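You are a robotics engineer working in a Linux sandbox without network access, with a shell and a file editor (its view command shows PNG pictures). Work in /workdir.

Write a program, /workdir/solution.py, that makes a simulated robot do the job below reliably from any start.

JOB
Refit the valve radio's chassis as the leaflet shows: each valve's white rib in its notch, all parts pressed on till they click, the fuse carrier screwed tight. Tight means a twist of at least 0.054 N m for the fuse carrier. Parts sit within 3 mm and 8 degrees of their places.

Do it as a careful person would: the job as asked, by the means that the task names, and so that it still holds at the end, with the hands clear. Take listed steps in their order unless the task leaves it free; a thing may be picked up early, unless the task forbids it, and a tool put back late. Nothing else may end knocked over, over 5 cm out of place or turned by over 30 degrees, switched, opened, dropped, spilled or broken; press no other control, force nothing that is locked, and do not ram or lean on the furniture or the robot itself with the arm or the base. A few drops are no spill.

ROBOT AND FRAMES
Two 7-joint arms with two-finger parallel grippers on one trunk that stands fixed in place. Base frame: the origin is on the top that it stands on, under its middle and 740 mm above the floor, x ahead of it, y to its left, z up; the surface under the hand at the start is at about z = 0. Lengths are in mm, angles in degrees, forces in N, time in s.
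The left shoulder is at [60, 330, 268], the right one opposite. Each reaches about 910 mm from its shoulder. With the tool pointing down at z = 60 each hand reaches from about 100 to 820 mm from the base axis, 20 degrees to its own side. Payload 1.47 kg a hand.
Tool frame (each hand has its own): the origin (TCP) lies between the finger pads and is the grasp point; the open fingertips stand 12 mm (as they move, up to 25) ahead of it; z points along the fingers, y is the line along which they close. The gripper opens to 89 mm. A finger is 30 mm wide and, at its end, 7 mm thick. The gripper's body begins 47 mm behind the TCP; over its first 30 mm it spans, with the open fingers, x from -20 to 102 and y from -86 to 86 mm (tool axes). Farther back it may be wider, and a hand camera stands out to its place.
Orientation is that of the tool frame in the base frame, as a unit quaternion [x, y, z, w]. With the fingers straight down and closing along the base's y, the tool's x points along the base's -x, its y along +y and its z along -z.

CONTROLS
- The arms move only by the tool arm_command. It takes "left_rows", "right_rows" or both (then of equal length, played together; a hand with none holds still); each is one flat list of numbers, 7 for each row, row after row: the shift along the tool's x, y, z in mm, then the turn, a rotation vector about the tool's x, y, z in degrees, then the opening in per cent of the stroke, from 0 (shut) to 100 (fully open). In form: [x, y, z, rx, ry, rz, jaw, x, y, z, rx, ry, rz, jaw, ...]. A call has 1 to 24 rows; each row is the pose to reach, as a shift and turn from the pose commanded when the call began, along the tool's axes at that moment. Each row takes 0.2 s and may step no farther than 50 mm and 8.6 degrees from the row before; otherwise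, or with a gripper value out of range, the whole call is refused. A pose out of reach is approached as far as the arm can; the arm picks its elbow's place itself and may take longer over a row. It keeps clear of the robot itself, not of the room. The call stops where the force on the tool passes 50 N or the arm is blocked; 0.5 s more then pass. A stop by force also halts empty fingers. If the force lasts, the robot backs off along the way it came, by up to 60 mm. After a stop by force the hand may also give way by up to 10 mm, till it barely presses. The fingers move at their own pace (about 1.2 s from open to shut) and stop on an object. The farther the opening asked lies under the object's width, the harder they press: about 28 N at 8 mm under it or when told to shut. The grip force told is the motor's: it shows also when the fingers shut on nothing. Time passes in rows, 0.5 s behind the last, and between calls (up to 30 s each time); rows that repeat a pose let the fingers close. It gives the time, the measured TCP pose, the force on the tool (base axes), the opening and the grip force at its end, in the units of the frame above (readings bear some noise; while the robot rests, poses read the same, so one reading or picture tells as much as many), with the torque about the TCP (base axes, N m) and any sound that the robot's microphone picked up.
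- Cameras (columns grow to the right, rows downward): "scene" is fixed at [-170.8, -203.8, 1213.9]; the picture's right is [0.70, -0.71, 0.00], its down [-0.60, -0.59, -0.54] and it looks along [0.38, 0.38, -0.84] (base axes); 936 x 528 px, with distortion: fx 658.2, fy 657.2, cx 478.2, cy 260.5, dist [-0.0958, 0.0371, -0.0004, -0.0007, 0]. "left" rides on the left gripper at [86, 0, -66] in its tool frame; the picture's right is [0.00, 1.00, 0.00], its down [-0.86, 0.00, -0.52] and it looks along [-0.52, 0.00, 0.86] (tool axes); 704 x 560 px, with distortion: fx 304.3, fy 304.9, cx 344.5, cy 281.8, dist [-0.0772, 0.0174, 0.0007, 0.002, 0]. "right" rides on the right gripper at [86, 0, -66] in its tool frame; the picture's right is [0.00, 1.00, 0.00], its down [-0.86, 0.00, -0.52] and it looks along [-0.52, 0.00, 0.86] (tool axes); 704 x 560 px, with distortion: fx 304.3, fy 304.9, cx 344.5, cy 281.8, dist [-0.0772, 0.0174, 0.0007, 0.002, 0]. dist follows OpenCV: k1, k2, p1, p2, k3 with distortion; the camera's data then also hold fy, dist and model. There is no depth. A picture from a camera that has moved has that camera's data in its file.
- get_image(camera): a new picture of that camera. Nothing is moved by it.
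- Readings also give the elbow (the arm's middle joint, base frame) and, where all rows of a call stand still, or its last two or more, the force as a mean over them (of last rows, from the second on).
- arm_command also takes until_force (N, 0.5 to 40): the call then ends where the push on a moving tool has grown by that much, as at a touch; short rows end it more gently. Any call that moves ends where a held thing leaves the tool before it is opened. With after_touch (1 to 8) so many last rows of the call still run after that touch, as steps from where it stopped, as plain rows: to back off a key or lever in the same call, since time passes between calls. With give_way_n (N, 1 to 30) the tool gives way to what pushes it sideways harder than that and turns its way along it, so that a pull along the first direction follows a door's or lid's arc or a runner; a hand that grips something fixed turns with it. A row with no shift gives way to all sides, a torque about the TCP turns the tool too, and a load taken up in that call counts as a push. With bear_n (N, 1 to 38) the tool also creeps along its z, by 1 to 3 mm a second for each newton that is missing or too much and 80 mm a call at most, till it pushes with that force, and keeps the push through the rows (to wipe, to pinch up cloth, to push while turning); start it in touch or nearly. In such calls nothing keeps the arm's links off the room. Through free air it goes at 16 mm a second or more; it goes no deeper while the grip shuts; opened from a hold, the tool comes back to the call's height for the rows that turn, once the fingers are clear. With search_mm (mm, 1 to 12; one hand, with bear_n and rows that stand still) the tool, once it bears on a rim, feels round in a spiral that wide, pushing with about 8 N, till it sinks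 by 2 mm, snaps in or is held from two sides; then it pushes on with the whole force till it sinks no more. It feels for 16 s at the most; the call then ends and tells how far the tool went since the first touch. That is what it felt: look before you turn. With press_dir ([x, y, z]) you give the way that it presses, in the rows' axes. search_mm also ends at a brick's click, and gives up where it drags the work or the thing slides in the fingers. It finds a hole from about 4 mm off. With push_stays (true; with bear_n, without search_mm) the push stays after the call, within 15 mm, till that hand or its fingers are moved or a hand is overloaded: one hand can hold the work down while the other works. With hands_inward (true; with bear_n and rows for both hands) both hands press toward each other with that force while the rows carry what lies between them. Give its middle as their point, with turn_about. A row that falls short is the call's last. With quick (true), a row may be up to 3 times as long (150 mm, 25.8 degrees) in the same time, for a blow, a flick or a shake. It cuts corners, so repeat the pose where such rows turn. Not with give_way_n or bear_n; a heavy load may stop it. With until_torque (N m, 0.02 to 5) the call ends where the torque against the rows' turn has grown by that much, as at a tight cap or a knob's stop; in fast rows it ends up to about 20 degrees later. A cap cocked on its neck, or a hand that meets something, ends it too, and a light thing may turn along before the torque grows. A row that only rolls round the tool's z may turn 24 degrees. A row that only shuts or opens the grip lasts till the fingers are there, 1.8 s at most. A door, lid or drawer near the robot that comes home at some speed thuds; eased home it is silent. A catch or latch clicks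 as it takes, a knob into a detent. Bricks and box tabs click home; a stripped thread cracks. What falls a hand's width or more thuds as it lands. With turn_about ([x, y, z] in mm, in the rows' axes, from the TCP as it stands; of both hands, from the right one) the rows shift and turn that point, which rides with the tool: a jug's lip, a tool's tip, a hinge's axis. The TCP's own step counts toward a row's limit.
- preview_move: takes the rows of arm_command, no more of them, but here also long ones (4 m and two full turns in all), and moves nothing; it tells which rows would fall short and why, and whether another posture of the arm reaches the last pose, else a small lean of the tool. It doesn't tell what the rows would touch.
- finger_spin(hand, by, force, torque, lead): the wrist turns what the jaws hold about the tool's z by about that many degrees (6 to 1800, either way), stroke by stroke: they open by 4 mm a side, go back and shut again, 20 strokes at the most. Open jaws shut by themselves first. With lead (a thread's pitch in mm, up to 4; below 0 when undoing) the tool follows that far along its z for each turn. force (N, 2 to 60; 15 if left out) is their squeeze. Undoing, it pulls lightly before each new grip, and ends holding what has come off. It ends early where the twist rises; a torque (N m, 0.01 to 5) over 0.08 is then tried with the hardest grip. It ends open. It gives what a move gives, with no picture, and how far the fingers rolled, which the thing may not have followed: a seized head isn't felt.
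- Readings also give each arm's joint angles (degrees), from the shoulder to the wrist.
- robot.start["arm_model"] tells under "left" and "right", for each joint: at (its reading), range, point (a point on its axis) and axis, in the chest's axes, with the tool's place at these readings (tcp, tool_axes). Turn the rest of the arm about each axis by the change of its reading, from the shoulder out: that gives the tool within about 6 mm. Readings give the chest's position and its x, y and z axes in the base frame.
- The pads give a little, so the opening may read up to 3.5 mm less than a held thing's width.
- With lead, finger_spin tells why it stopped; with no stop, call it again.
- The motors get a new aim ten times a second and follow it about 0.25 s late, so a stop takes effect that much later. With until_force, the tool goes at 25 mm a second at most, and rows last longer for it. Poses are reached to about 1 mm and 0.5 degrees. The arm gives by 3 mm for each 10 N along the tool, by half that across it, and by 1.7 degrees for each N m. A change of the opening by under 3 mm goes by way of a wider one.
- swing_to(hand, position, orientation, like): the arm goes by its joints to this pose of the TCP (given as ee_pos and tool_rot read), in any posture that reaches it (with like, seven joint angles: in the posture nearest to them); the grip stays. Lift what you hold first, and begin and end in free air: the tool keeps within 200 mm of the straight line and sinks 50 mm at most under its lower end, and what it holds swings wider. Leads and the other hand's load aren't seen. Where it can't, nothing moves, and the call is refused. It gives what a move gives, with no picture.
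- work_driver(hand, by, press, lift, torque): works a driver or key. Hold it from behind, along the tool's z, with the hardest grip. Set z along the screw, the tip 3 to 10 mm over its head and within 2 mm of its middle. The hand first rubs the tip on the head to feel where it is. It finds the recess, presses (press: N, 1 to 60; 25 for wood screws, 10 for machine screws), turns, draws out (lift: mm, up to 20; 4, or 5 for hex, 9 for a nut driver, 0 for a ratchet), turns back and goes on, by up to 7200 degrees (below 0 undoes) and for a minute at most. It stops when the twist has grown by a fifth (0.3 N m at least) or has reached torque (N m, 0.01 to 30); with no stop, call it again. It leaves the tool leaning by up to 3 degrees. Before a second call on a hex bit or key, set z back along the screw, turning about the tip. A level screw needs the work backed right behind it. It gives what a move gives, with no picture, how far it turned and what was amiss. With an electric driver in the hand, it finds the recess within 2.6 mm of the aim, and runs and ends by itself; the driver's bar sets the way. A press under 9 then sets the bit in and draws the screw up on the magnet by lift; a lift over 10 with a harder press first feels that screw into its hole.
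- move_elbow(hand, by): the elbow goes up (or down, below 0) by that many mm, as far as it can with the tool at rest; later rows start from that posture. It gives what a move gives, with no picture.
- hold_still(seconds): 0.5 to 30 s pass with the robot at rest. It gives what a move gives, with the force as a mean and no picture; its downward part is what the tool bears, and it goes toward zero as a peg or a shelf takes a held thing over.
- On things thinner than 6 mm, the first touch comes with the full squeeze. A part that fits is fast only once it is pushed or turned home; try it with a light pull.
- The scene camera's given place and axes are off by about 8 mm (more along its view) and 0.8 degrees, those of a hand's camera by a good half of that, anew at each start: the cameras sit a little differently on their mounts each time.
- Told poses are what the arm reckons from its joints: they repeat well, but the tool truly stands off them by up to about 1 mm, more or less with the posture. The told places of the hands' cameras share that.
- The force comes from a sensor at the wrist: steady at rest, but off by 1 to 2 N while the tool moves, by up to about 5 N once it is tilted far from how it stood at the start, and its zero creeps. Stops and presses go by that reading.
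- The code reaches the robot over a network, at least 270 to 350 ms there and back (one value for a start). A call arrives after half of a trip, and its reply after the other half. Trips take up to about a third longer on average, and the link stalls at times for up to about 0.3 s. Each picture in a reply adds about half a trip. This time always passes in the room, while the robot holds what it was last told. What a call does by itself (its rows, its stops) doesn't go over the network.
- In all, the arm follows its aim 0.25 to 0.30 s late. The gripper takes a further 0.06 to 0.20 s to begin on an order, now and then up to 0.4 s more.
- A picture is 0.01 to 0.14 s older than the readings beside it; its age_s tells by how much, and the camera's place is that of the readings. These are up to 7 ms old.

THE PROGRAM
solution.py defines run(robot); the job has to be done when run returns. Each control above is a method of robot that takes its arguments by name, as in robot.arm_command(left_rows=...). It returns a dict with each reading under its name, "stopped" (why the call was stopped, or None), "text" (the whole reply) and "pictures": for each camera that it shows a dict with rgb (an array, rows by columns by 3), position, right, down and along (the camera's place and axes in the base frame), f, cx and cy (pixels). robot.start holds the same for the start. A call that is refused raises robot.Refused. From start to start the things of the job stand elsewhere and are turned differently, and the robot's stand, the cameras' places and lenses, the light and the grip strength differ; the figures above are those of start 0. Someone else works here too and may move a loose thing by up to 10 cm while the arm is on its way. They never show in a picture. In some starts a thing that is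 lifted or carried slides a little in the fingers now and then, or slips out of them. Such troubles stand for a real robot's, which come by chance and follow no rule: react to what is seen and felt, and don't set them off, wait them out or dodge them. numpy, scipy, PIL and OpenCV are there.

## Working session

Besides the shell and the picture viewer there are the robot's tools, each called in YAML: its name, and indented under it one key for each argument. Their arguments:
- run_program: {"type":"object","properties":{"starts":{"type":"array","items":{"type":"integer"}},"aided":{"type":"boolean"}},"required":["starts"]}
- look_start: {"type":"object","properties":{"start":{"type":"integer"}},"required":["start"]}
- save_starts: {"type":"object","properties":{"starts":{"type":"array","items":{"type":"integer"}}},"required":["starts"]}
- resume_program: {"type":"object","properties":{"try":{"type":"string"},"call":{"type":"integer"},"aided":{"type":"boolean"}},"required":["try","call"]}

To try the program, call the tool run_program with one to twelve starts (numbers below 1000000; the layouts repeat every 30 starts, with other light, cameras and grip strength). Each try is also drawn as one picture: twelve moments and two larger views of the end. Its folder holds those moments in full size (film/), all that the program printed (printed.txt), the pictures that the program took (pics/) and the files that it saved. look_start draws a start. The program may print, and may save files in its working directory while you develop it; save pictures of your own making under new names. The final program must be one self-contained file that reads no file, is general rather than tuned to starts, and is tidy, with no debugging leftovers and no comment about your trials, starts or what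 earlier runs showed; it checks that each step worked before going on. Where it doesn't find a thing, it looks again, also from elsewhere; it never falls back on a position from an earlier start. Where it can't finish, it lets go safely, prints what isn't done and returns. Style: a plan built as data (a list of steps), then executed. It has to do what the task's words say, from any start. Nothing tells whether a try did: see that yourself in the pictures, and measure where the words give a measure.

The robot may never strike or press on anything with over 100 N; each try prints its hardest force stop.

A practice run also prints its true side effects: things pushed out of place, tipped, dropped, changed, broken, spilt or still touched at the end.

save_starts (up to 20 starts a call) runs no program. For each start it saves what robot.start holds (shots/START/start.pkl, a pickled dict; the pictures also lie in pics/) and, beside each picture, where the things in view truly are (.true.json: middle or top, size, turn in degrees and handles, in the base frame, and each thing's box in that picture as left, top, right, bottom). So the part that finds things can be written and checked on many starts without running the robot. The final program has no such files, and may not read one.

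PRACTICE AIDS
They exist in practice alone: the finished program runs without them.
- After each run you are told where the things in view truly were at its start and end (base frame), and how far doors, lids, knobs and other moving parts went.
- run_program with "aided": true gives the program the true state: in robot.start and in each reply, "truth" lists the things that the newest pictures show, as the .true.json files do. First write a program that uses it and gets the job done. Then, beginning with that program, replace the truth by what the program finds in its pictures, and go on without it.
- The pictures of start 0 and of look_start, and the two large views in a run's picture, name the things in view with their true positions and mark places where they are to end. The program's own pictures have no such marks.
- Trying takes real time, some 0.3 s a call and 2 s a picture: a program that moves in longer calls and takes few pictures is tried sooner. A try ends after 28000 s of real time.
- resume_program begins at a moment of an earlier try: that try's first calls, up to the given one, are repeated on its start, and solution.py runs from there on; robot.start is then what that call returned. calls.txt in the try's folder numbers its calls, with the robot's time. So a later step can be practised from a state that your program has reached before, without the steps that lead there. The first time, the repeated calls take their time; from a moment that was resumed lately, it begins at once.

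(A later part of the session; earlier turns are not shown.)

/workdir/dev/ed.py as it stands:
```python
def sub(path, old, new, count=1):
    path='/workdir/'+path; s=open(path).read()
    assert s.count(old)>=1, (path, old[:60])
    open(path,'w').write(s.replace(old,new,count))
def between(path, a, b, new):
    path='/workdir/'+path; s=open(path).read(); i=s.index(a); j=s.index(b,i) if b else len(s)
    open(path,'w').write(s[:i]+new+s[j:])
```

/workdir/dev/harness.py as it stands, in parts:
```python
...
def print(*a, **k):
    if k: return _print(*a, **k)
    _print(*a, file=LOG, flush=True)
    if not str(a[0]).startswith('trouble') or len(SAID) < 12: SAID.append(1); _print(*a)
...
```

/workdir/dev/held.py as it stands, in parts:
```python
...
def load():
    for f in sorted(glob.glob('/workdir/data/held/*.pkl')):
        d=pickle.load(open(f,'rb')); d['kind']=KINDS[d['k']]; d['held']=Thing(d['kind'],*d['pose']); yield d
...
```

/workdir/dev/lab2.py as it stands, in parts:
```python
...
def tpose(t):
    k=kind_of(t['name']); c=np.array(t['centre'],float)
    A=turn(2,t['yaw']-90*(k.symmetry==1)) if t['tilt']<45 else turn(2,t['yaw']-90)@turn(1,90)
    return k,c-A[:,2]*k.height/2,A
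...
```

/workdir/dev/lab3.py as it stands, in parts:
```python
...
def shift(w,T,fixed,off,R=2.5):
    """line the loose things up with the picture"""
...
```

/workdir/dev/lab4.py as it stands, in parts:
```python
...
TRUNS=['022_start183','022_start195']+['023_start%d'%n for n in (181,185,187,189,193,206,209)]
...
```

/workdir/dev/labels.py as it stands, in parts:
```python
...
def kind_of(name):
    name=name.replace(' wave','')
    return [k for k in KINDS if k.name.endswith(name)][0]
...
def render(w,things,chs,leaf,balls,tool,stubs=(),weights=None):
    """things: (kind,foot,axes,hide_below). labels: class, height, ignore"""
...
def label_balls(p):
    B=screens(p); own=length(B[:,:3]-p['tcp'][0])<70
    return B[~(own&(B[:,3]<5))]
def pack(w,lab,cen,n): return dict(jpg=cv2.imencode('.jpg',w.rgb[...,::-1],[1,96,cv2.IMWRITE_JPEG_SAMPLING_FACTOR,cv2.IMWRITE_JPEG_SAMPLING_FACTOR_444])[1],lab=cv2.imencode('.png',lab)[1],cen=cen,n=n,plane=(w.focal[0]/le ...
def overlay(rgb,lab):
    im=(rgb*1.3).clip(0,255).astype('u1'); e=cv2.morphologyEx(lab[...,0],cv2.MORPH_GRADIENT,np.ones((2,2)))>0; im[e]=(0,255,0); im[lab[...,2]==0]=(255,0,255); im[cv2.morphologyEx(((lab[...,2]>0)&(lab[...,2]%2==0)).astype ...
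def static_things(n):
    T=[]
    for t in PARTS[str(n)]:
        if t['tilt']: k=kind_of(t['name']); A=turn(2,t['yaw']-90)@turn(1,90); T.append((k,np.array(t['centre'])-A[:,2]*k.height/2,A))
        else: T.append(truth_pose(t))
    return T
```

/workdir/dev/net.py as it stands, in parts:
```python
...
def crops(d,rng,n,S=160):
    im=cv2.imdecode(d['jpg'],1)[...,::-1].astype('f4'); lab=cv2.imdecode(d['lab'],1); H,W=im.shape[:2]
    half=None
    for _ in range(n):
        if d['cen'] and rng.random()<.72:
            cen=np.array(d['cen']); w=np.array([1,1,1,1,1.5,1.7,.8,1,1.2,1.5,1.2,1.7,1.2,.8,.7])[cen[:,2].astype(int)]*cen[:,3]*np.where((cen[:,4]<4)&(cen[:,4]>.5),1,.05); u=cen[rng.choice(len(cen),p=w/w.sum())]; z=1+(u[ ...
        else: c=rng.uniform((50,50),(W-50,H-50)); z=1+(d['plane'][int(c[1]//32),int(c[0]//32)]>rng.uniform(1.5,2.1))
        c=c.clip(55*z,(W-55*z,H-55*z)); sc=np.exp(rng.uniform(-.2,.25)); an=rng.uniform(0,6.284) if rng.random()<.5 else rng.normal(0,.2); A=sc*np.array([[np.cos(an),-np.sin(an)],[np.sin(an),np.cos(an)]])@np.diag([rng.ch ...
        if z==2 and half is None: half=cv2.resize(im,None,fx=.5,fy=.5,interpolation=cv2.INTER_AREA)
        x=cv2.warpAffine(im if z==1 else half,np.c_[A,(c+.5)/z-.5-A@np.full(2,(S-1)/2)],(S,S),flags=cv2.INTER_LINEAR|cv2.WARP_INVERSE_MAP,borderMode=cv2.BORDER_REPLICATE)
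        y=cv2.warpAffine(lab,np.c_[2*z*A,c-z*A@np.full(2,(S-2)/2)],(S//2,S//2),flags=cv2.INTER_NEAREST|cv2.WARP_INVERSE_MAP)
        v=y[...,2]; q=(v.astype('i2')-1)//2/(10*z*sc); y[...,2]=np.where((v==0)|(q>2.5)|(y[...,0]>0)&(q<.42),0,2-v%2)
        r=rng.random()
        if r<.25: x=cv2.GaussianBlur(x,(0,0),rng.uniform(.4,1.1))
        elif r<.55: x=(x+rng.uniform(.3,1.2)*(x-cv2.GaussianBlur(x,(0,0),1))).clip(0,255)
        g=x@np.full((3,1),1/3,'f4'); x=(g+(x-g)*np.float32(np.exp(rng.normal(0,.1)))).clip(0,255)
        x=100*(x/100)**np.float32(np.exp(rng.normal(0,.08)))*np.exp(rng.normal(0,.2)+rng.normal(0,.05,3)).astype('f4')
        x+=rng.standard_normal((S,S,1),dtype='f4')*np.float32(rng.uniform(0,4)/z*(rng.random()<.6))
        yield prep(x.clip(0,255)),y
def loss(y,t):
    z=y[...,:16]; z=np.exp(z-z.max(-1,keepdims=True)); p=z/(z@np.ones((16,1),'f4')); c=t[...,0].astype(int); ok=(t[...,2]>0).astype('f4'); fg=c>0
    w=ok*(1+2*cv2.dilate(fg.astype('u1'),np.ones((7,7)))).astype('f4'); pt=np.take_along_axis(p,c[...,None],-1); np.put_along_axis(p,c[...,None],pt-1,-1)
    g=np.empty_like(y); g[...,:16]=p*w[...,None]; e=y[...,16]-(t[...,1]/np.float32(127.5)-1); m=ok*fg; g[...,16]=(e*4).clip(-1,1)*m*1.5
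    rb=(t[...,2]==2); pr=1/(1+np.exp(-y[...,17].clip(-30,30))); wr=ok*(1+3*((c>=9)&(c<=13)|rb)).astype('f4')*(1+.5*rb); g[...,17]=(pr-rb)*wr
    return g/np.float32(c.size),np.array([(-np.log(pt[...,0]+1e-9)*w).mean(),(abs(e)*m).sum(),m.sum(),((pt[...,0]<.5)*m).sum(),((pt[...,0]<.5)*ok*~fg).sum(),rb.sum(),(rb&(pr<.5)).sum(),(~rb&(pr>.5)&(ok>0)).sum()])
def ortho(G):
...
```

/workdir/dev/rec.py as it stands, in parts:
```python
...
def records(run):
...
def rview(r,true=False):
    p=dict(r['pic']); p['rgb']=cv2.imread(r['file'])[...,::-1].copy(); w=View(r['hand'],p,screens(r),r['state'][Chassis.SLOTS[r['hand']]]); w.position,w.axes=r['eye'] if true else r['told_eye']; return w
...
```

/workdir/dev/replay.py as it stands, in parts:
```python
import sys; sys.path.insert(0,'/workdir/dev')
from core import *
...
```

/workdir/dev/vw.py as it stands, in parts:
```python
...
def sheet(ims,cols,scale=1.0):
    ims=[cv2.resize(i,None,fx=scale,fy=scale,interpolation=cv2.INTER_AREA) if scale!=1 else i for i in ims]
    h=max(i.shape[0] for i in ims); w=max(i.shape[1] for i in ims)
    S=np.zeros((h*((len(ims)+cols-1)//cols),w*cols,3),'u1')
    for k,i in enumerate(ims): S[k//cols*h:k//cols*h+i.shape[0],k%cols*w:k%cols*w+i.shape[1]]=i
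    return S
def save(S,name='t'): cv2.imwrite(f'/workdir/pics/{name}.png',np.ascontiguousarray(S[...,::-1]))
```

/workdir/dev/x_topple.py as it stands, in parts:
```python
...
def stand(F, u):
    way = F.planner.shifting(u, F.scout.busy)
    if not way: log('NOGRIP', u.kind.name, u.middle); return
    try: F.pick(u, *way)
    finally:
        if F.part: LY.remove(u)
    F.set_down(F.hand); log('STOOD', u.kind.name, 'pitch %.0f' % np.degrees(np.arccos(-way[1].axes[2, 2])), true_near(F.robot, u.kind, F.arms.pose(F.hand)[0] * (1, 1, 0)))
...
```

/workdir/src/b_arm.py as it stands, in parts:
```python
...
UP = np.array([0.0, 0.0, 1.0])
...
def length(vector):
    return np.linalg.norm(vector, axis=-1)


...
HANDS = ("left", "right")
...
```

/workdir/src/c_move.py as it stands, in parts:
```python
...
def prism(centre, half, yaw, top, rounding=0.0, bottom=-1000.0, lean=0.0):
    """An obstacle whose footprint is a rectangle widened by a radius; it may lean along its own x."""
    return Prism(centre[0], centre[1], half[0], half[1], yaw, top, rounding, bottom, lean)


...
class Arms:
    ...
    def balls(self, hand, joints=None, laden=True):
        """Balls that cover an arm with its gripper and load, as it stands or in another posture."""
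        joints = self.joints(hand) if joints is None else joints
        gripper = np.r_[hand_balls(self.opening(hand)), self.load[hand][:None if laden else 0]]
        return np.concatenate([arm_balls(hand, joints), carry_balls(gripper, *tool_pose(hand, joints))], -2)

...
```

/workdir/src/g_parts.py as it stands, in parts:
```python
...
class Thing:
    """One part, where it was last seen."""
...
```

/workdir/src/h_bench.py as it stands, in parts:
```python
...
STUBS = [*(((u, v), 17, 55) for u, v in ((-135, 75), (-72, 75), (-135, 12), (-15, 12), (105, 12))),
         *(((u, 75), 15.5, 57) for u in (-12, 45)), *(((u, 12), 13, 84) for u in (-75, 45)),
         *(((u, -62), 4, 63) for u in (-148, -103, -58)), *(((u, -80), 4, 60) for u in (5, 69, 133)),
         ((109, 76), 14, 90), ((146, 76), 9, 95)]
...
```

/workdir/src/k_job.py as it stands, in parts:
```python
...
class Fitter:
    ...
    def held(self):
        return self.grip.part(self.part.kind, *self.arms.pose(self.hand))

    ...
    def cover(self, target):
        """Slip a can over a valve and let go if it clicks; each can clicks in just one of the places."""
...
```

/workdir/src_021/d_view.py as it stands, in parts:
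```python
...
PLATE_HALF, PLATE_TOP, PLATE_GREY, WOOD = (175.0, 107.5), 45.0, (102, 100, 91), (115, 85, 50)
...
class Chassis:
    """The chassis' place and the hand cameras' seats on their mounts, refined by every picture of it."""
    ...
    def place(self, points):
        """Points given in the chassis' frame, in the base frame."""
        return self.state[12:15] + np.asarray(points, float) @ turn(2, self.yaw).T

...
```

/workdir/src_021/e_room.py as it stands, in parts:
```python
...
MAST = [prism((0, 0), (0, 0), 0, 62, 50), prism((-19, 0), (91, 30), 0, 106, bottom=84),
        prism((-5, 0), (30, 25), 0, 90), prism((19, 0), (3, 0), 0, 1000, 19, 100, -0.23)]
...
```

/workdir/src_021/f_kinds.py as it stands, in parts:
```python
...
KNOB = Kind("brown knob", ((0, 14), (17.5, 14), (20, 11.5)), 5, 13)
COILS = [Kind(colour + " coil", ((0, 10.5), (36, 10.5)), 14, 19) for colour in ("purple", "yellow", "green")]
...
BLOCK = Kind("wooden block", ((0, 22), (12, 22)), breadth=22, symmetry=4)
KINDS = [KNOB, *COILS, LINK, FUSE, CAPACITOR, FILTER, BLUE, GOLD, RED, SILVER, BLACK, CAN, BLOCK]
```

View /workdir/pics/t.png

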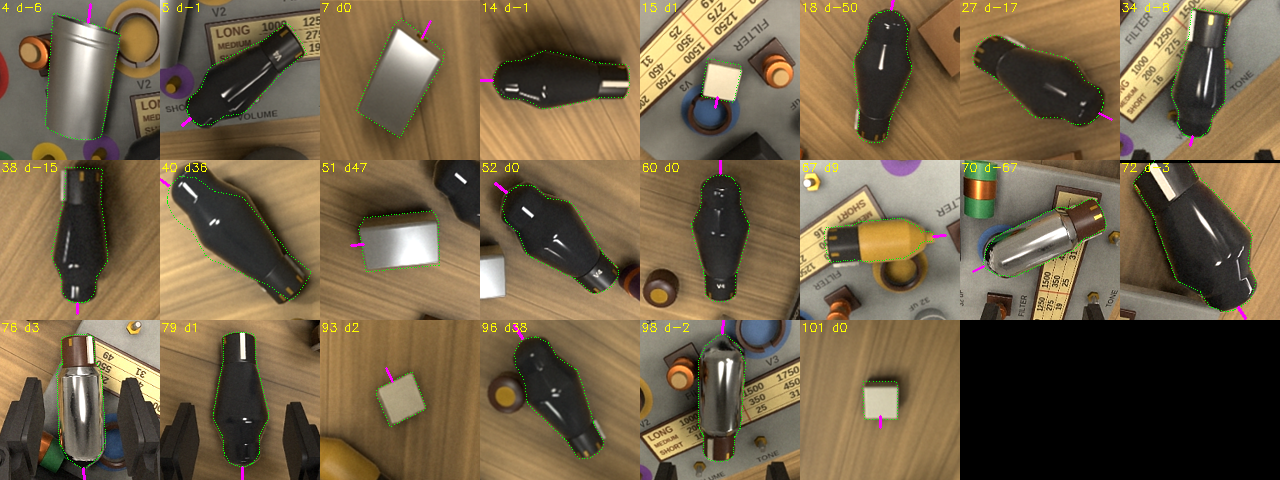

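```bash
cd /workdir/dev; cat > lab6.py <<'E'
"""training data of the topple runs"""
from lab4 import *
allt=pickle.load(open('tracks2.pkl','rb'))
def topple_data(run,show=()):
    n=int(run.split('start')[1]); R=records(run); TR=allt[run]; D=[]; ims=[]; late=[KNOB,*COILS]; stand=[]; static=static_things(n%30)
    for u in TR: u['kind']=KINDS[u['k']]; u['bad']|=u['id']==40
    for r in R:
        for t in r['truth']:
            if 'chassis' in t['name'] or t['tilt']>6 or kind_of(t['name']) not in late: continue
            k,f,A=tpose(t); own=[s for s in stand if s[0] is k and length(s[1]-f)<2.5]
            if own: own[0][3].append(r['call'])
            elif f[2]<50: stand.append([k,f,A,[r['call']]])
    got={h:[] for h in HANDS}
    for r in R:
        if r['phase']=='pick' and not r['held'] and r['eye'][0][2]<240:
            c=[t for t in r['truth'] if 'chassis' not in t['name'] and t['tilt']<3 and length(np.array(t['centre'])-r['tcp'][0])[()]<130]
            if c: got[r['hand']]+=shift(rview(r),[[*tpose(min(c,key=lambda t:length(np.array(t['centre'])-r['tcp'][0]))),'loose']],MAST,np.zeros(3),5)
    offs={h:np.r_[np.median(got[h],0),0] if len(got[h])>3 else np.zeros(3) for h in HANDS}
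    for r in R:
        if r['phase']=='survey': continue
        C=Chassis(); C.state=r['state']; T=[]; ign=[]; held=r['held'] and Thing(KINDS[r['held'][0]],*r['held'][1:]); full=len(r['truth'])>=16; heldin=False
        def lyer(u,c):
            if u['bad']: ign.append((c,u['kind']))
            else: T.append([u['kind'],c-u['A'][:,2]*u['kind'].height/2,u['A'],'other' if abs(u['A'][2,2])<.5 or u['A'][2,2]<0 else 'loose'])
        for t in r['truth']:
            if 'chassis' in t['name']: continue
            k=kind_of(t['name']); c=np.array(t['centre'],float)
            if held and held.kind is k and length(held.middle-c)<40:
                heldin=True
                if t['tilt']<4 and held.standing: T.append([*tpose(t),'held'])
                else: ign.append((c,k))
            elif t['tilt']<=6: T.append([*tpose(t),'loose'])
            else: lyer([u for u in TR if u['kind'] is k and length(u['c']-c)<2.6][0],c)
        if held and not heldin: ign.append((held.middle,held.kind))
        have=lambda k,c:any(u[0] is k and length(Thing(*u[:3]).middle-c)<15 for u in T) or any(kk is k and length(cc-c)<15 for cc,kk in ign)
        T.append([*[u for u in static if u[0] is BLOCK][0],'loose'])
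        if full:
            for u in TR:
                if u['calls'][0]<=r['call']<=u['calls'][-1] and not have(u['kind'],u['c']): lyer(u,u['c'])
            for k,f,A,calls in stand:
                if calls[0]<=r['call']<=calls[-1] and not have(k,f+UP*k.height/2): T.append([k,f,A,'loose'])
            for k,f,A in static:
                if k is KNOB and not have(k,f+UP*10) and any(KINDS[i] is k and length(g-f)<5 for i,g,*_ in r['loose']): T.append([k,f,A,'loose'])
        for i,f,A,trust,*_ in r['loose']:
            th=Thing(KINDS[i],f,A)
            if th.kind in late and trust>1 and not have(th.kind,th.middle): ign.append((th.middle,th.kind))
        w=rview(r,r['found']>0); fixed=MAST+[prism(C.place((0,0,0)),PLATE_HALF,C.yaw,45)]; op=r['opening'][r['hand']]
        (p0,A0),(p1,A1)=r['told_eye'],(w.position,w.axes); Rm=A1@A0.T; tp,tA=p1+Rm@(r['tcp'][0]-p0),Rm@r['tcp'][1]
        for u in T:
            if u[3]=='held': u[3]='other'
        shift(w,T,fixed,offs[r['hand']]); balls=label_balls(r); own=length(balls[:,:3]-r['tcp'][0])<200; balls[own,:3]=p1+(balls[own,:3]-p0)@Rm.T
        wt=[(5 if u[2][2,2]<.5 else .4)*(3 if length((Thing(*u[:3]).middle-tp)[:2])<70 and u[2][2,2]<.5 else 1) for u in T]
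        lab,cen=render(w,[u[:3] for u in T],r['state'][12:],r['leaflet'],np.r_[balls,MASTB],(tp,tA,op),[(C.place((*m,0)),rr,t) for m,rr,t in STUBS],wt)
        odd=np.isin(render.inst,[i for i,u in enumerate(T) if u[2][2,2]<.5 and u[0].keyed]).astype('u1'); lab[...,1]=lab[...,1]&254|cv2.dilate(odd,np.ones((17,17)))
        for c,k in ign: lab[w.cover(np.r_[c,k.height/2+k.radius*.6][None])<60000,2]=0
        d=pack(w,lab,cen,n); d['lsb']=True; d['w']=1.6 if any(x[3]>1 for x in cen) else .4; D.append(d)
        if r['call'] in show or show==1 and len(D)%20==0: ims.append(overlay(w.rgb,lab)[40:460,110:590])
    print(run,len(R),len(D),offs,flush=True); pickle.dump(D,open(f'/workdir/data/t{run}.pkl','wb')); return ims
if __name__=='__main__':
    for i,run in enumerate(TRUNS):
        ims=topple_data(run,type('A',(int,),{'__contains__':lambda s,x:False})(1))
        if i==0: save(sheet(ims,3))
E
python3 - <<'E'
import sys; sys.path.insert(0,'/workdir/dev')
from ed import *
sub('dev/net.py',"lab=cv2.imdecode(d['lab'],1); H,W","lab=cv2.imdecode(d['lab'],1); lab[...,1]&=254+('lsb' in d); H,W")
sub('dev/net.py',"*(1+.5*rb);","*(1+.5*rb)*(t[...,1]%2==0);")
sub('dev/net.py',"rb.sum(),(rb&(pr<.5)).sum(),(~rb&(pr>.5)&(ok>0)).sum()","(rb&(wr>0)).sum(),(rb&(pr<.5)&(wr>0)).sum(),(~rb&(pr>.5)&(wr>0)).sum()")
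E
nohup python3 lab6.py > /tmp/lab6.txt 2>&1 &
sleep 150; cat /tmp/lab6.txt; tail -n +10 /tmp/mock.txt
```

```text
022_start183 126 109 {'left': array([-0.12,  0.62,  0.  ]), 'right': array([0.12, 0.25, 0.  ])}
022_start195 115 98 {'left': array([-0.5 , -0.12,  0.  ]), 'right': array([0., 0., 0.])}
023_start181 136 119 {'left': array([-0.88, -0.19,  0.  ]), 'right': array([0., 0., 0.])}
9 20 cpu 8 sim 639 swings 63 l l l l l l l l l15 r r r l l l l15 l r15 r15 r
10 20 cpu 15 sim 735 swings 66 l15 l15 l15 <brown> l l15 <black> l30 l l15 l15 <fuse> l l l15 l15 l l l l l15 l l l l l
11 20 cpu 10 sim 630 swings 58 r r r15 l l l15 l l l l15 l r l l l15 l l r r r
12 20 cpu 10 sim 677 swings 61 l15 l15 l l30 l l l l l l l l l l l l l15 l l l <screening> l
13 20 cpu 11 sim 676 swings 65 l l30 l l15 l15 l15 l15 <fuse> l l15 l r15 l15 r30 l l l l l l r15 r
14 20 cpu 9 sim 629 swings 58 l15 l l30 l l l l l l l15 l15 l l l l l l l l15 l
15 20 cpu 13 sim 654 swings 65 l l15 r15 l15 l l l l r r r15 r30 l15 l l l l l r r
16 20 cpu 20 sim 687 swings 66 l l15 r30 r l15 l30 <green> l15 l r r r r r15 r l l l l l l r
17 20 cpu 13 sim 647 swings 61 l l l15 l l l l l l l l r30 l l l l30 l l15 l l
18 20 cpu 14 sim 641 swings 59 l15 l30 l15 l15 l15 l15 l l l l l l15 l l15 l l l l l15 l
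19 20 cpu 14 sim 637 swings 63 l l l30 l l l l l15 l15 l l15 l l15 l l l l15 l l l
20 20 cpu 14 sim 651 swings 65 r15 r r l l15 l l r30 r r r r15 l l l l l r r r
21 20 cpu 30 sim 711 swings 72 r15 r r l30 l30 l30 l l <voltage> l l l l r30 l l30 l45 <red> l15 l l l15 l l
```

```bash
cd /workdir; ps aux | grep -E "python|lab|mock" | grep -v grep; echo ---; cat /tmp/lab6.txt; echo ---; cat /tmp/mock.txt; ls -la src; wc -l src/*.py
```

```text
---
022_start183 126 109 {'left': array([-0.12,  0.62,  0.  ]), 'right': array([0.12, 0.25, 0.  ])}
022_start195 115 98 {'left': array([-0.5 , -0.12,  0.  ]), 'right': array([0., 0., 0.])}
023_start181 136 119 {'left': array([-0.88, -0.19,  0.  ]), 'right': array([0., 0., 0.])}
023_start185 135 118 {'left': array([-0.19, -0.75,  0.  ]), 'right': array([0., 0., 0.])}
---
0 20 cpu 8 sim 634 swings 60 l15 l30 l l45 l l l l l l l l l l l l l l l l
1 20 cpu 11 sim 669 swings 61 l l l l l30 l l l15 l l l l l30 l l53 <red> l l15 l l r30 r
2 20 cpu 10 sim 661 swings 60 r15 r r l15 l l15 l30 <fuse> l l15 l l l l l l15 l l l l l15 l
3 20 cpu 9 sim 678 swings 67 r l15 r l15 l l15 l30 <fuse> l l l l l l l15 l30 l l l l l15 r
4 20 cpu 8 sim 633 swings 57 l l l l l15 l15 l l l l l15 l15 l30 l30 l l15 l l l l
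5 20 cpu 9 sim 665 swings 61 l r15 l15 l15 l15 l15 l15 <fuse> l l l l l l l l l30 l15 l l15 l l
6 20 cpu 8 sim 650 swings 63 r r r15 l15 l15 l l l15 l l r30 r15 r r l l l30 l l l
7 20 cpu 10 sim 687 swings 68 r15 r15 r l l l15 l30 <fuse> r r r r r l l30 l l l l15 l15 l l15
8 20 cpu 7 sim 643 swings 59 l l l15 l30 l l l l l r r r r l l l l l l15 l
9 20 cpu 8 sim 639 swings 63 l l l l l l l l l15 r r r l l l l15 l r15 r15 r
10 20 cpu 15 sim 735 swings 66 l15 l15 l15 <brown> l l15 <black> l30 l l15 l15 <fuse> l l l15 l15 l l l l l15 l l l l l
11 20 cpu 10 sim 630 swings 58 r r r15 l l l15 l l l l15 l r l l l15 l l r r r
12 20 cpu 10 sim 677 swings 61 l15 l15 l l30 l l l l l l l l l l l l l15 l l l <screening> l
13 20 cpu 11 sim 676 swings 65 l l30 l l15 l15 l15 l15 <fuse> l l15 l r15 l15 r30 l l l l l l r15 r
14 20 cpu 9 sim 629 swings 58 l15 l l30 l l l l l l l15 l15 l l l l l l l l15 l
15 20 cpu 13 sim 654 swings 65 l l15 r15 l15 l l l l r r r15 r30 l15 l l l l l r r
16 20 cpu 20 sim 687 swings 66 l l15 r30 r l15 l30 <green> l15 l r r r r r15 r l l l l l l r
17 20 cpu 13 sim 647 swings 61 l l l15 l l l l l l l l r30 l l l l30 l l15 l l
18 20 cpu 14 sim 641 swings 59 l15 l30 l15 l15 l15 l15 l l l l l l15 l l15 l l l l l15 l
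19 20 cpu 14 sim 637 swings 63 l l l30 l l l l l15 l15 l l15 l l15 l l l l15 l l l
20 20 cpu 14 sim 651 swings 65 r15 r r l l15 l l r30 r r r r15 l l l l l r r r
21 20 cpu 30 sim 711 swings 72 r15 r r l30 l30 l30 l l <voltage> l l l l r30 l l30 l45 <red> l15 l l l15 l l
22 20 cpu 16 sim 633 swings 60 r r r l l l l r15 r r r r30 l l l30 l l r30 r15 r15
23 20 cpu 14 sim 669 swings 59 l l15 l l l l30 l15 <fuse> l l l l l15 l l l15 l l l30 l l l
24 20 cpu 15 sim 675 swings 63 l l r l15 l l l r23 <voltage> r r r15 r r l15 l l l l l l l15
25 20 cpu 10 sim 632 swings 60 l l l30 l l15 l30 l l l l l l l l l l l l l l
total 196
drwxr-xr-x  2 agent agent  4096 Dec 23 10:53 .
drwxr-xr-x 12 agent agent  4096 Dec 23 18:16 ..
-rw-r--r--  1 agent agent   533 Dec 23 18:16 a_head.py
-rw-r--r--  1 agent agent  9423 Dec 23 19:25 b_arm.py
-rw-r--r--  1 agent agent 11869 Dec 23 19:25 c_move.py
-rw-r--r--  1 agent agent 14248 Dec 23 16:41 d_view.py
-rw-r--r--  1 agent agent  2653 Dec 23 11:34 e_room.py
-rw-r--r--  1 agent agent  2950 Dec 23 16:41 f_kinds.py
-rw-r--r--  1 agent agent 17369 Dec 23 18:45 g_parts.py
-rw-r--r--  1 agent agent  9777 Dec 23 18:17 h_bench.py
-rw-r--r--  1 agent agent 13028 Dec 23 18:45 i_plan.py
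-rw-r--r--  1 agent agent  6853 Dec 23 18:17 j_scout.py
-rw-r--r--  1 agent agent 13413 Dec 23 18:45 k_job.py
-rw-r--r--  1 agent agent  2476 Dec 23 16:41 x_plan.py
-rw-r--r--  1 agent agent 57462 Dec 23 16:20 y_net.py
    19 src/a_head.py
   197 src/b_arm.py
   219 src/c_move.py
   272 src/d_view.py
    45 src/e_room.py
    59 src/f_kinds.py
   323 src/g_parts.py
   188 src/h_bench.py
   225 src/i_plan.py
   135 src/j_scout.py
   280 src/k_job.py
    63 src/x_plan.py
   482 src/y_net.py
  2507 total
```

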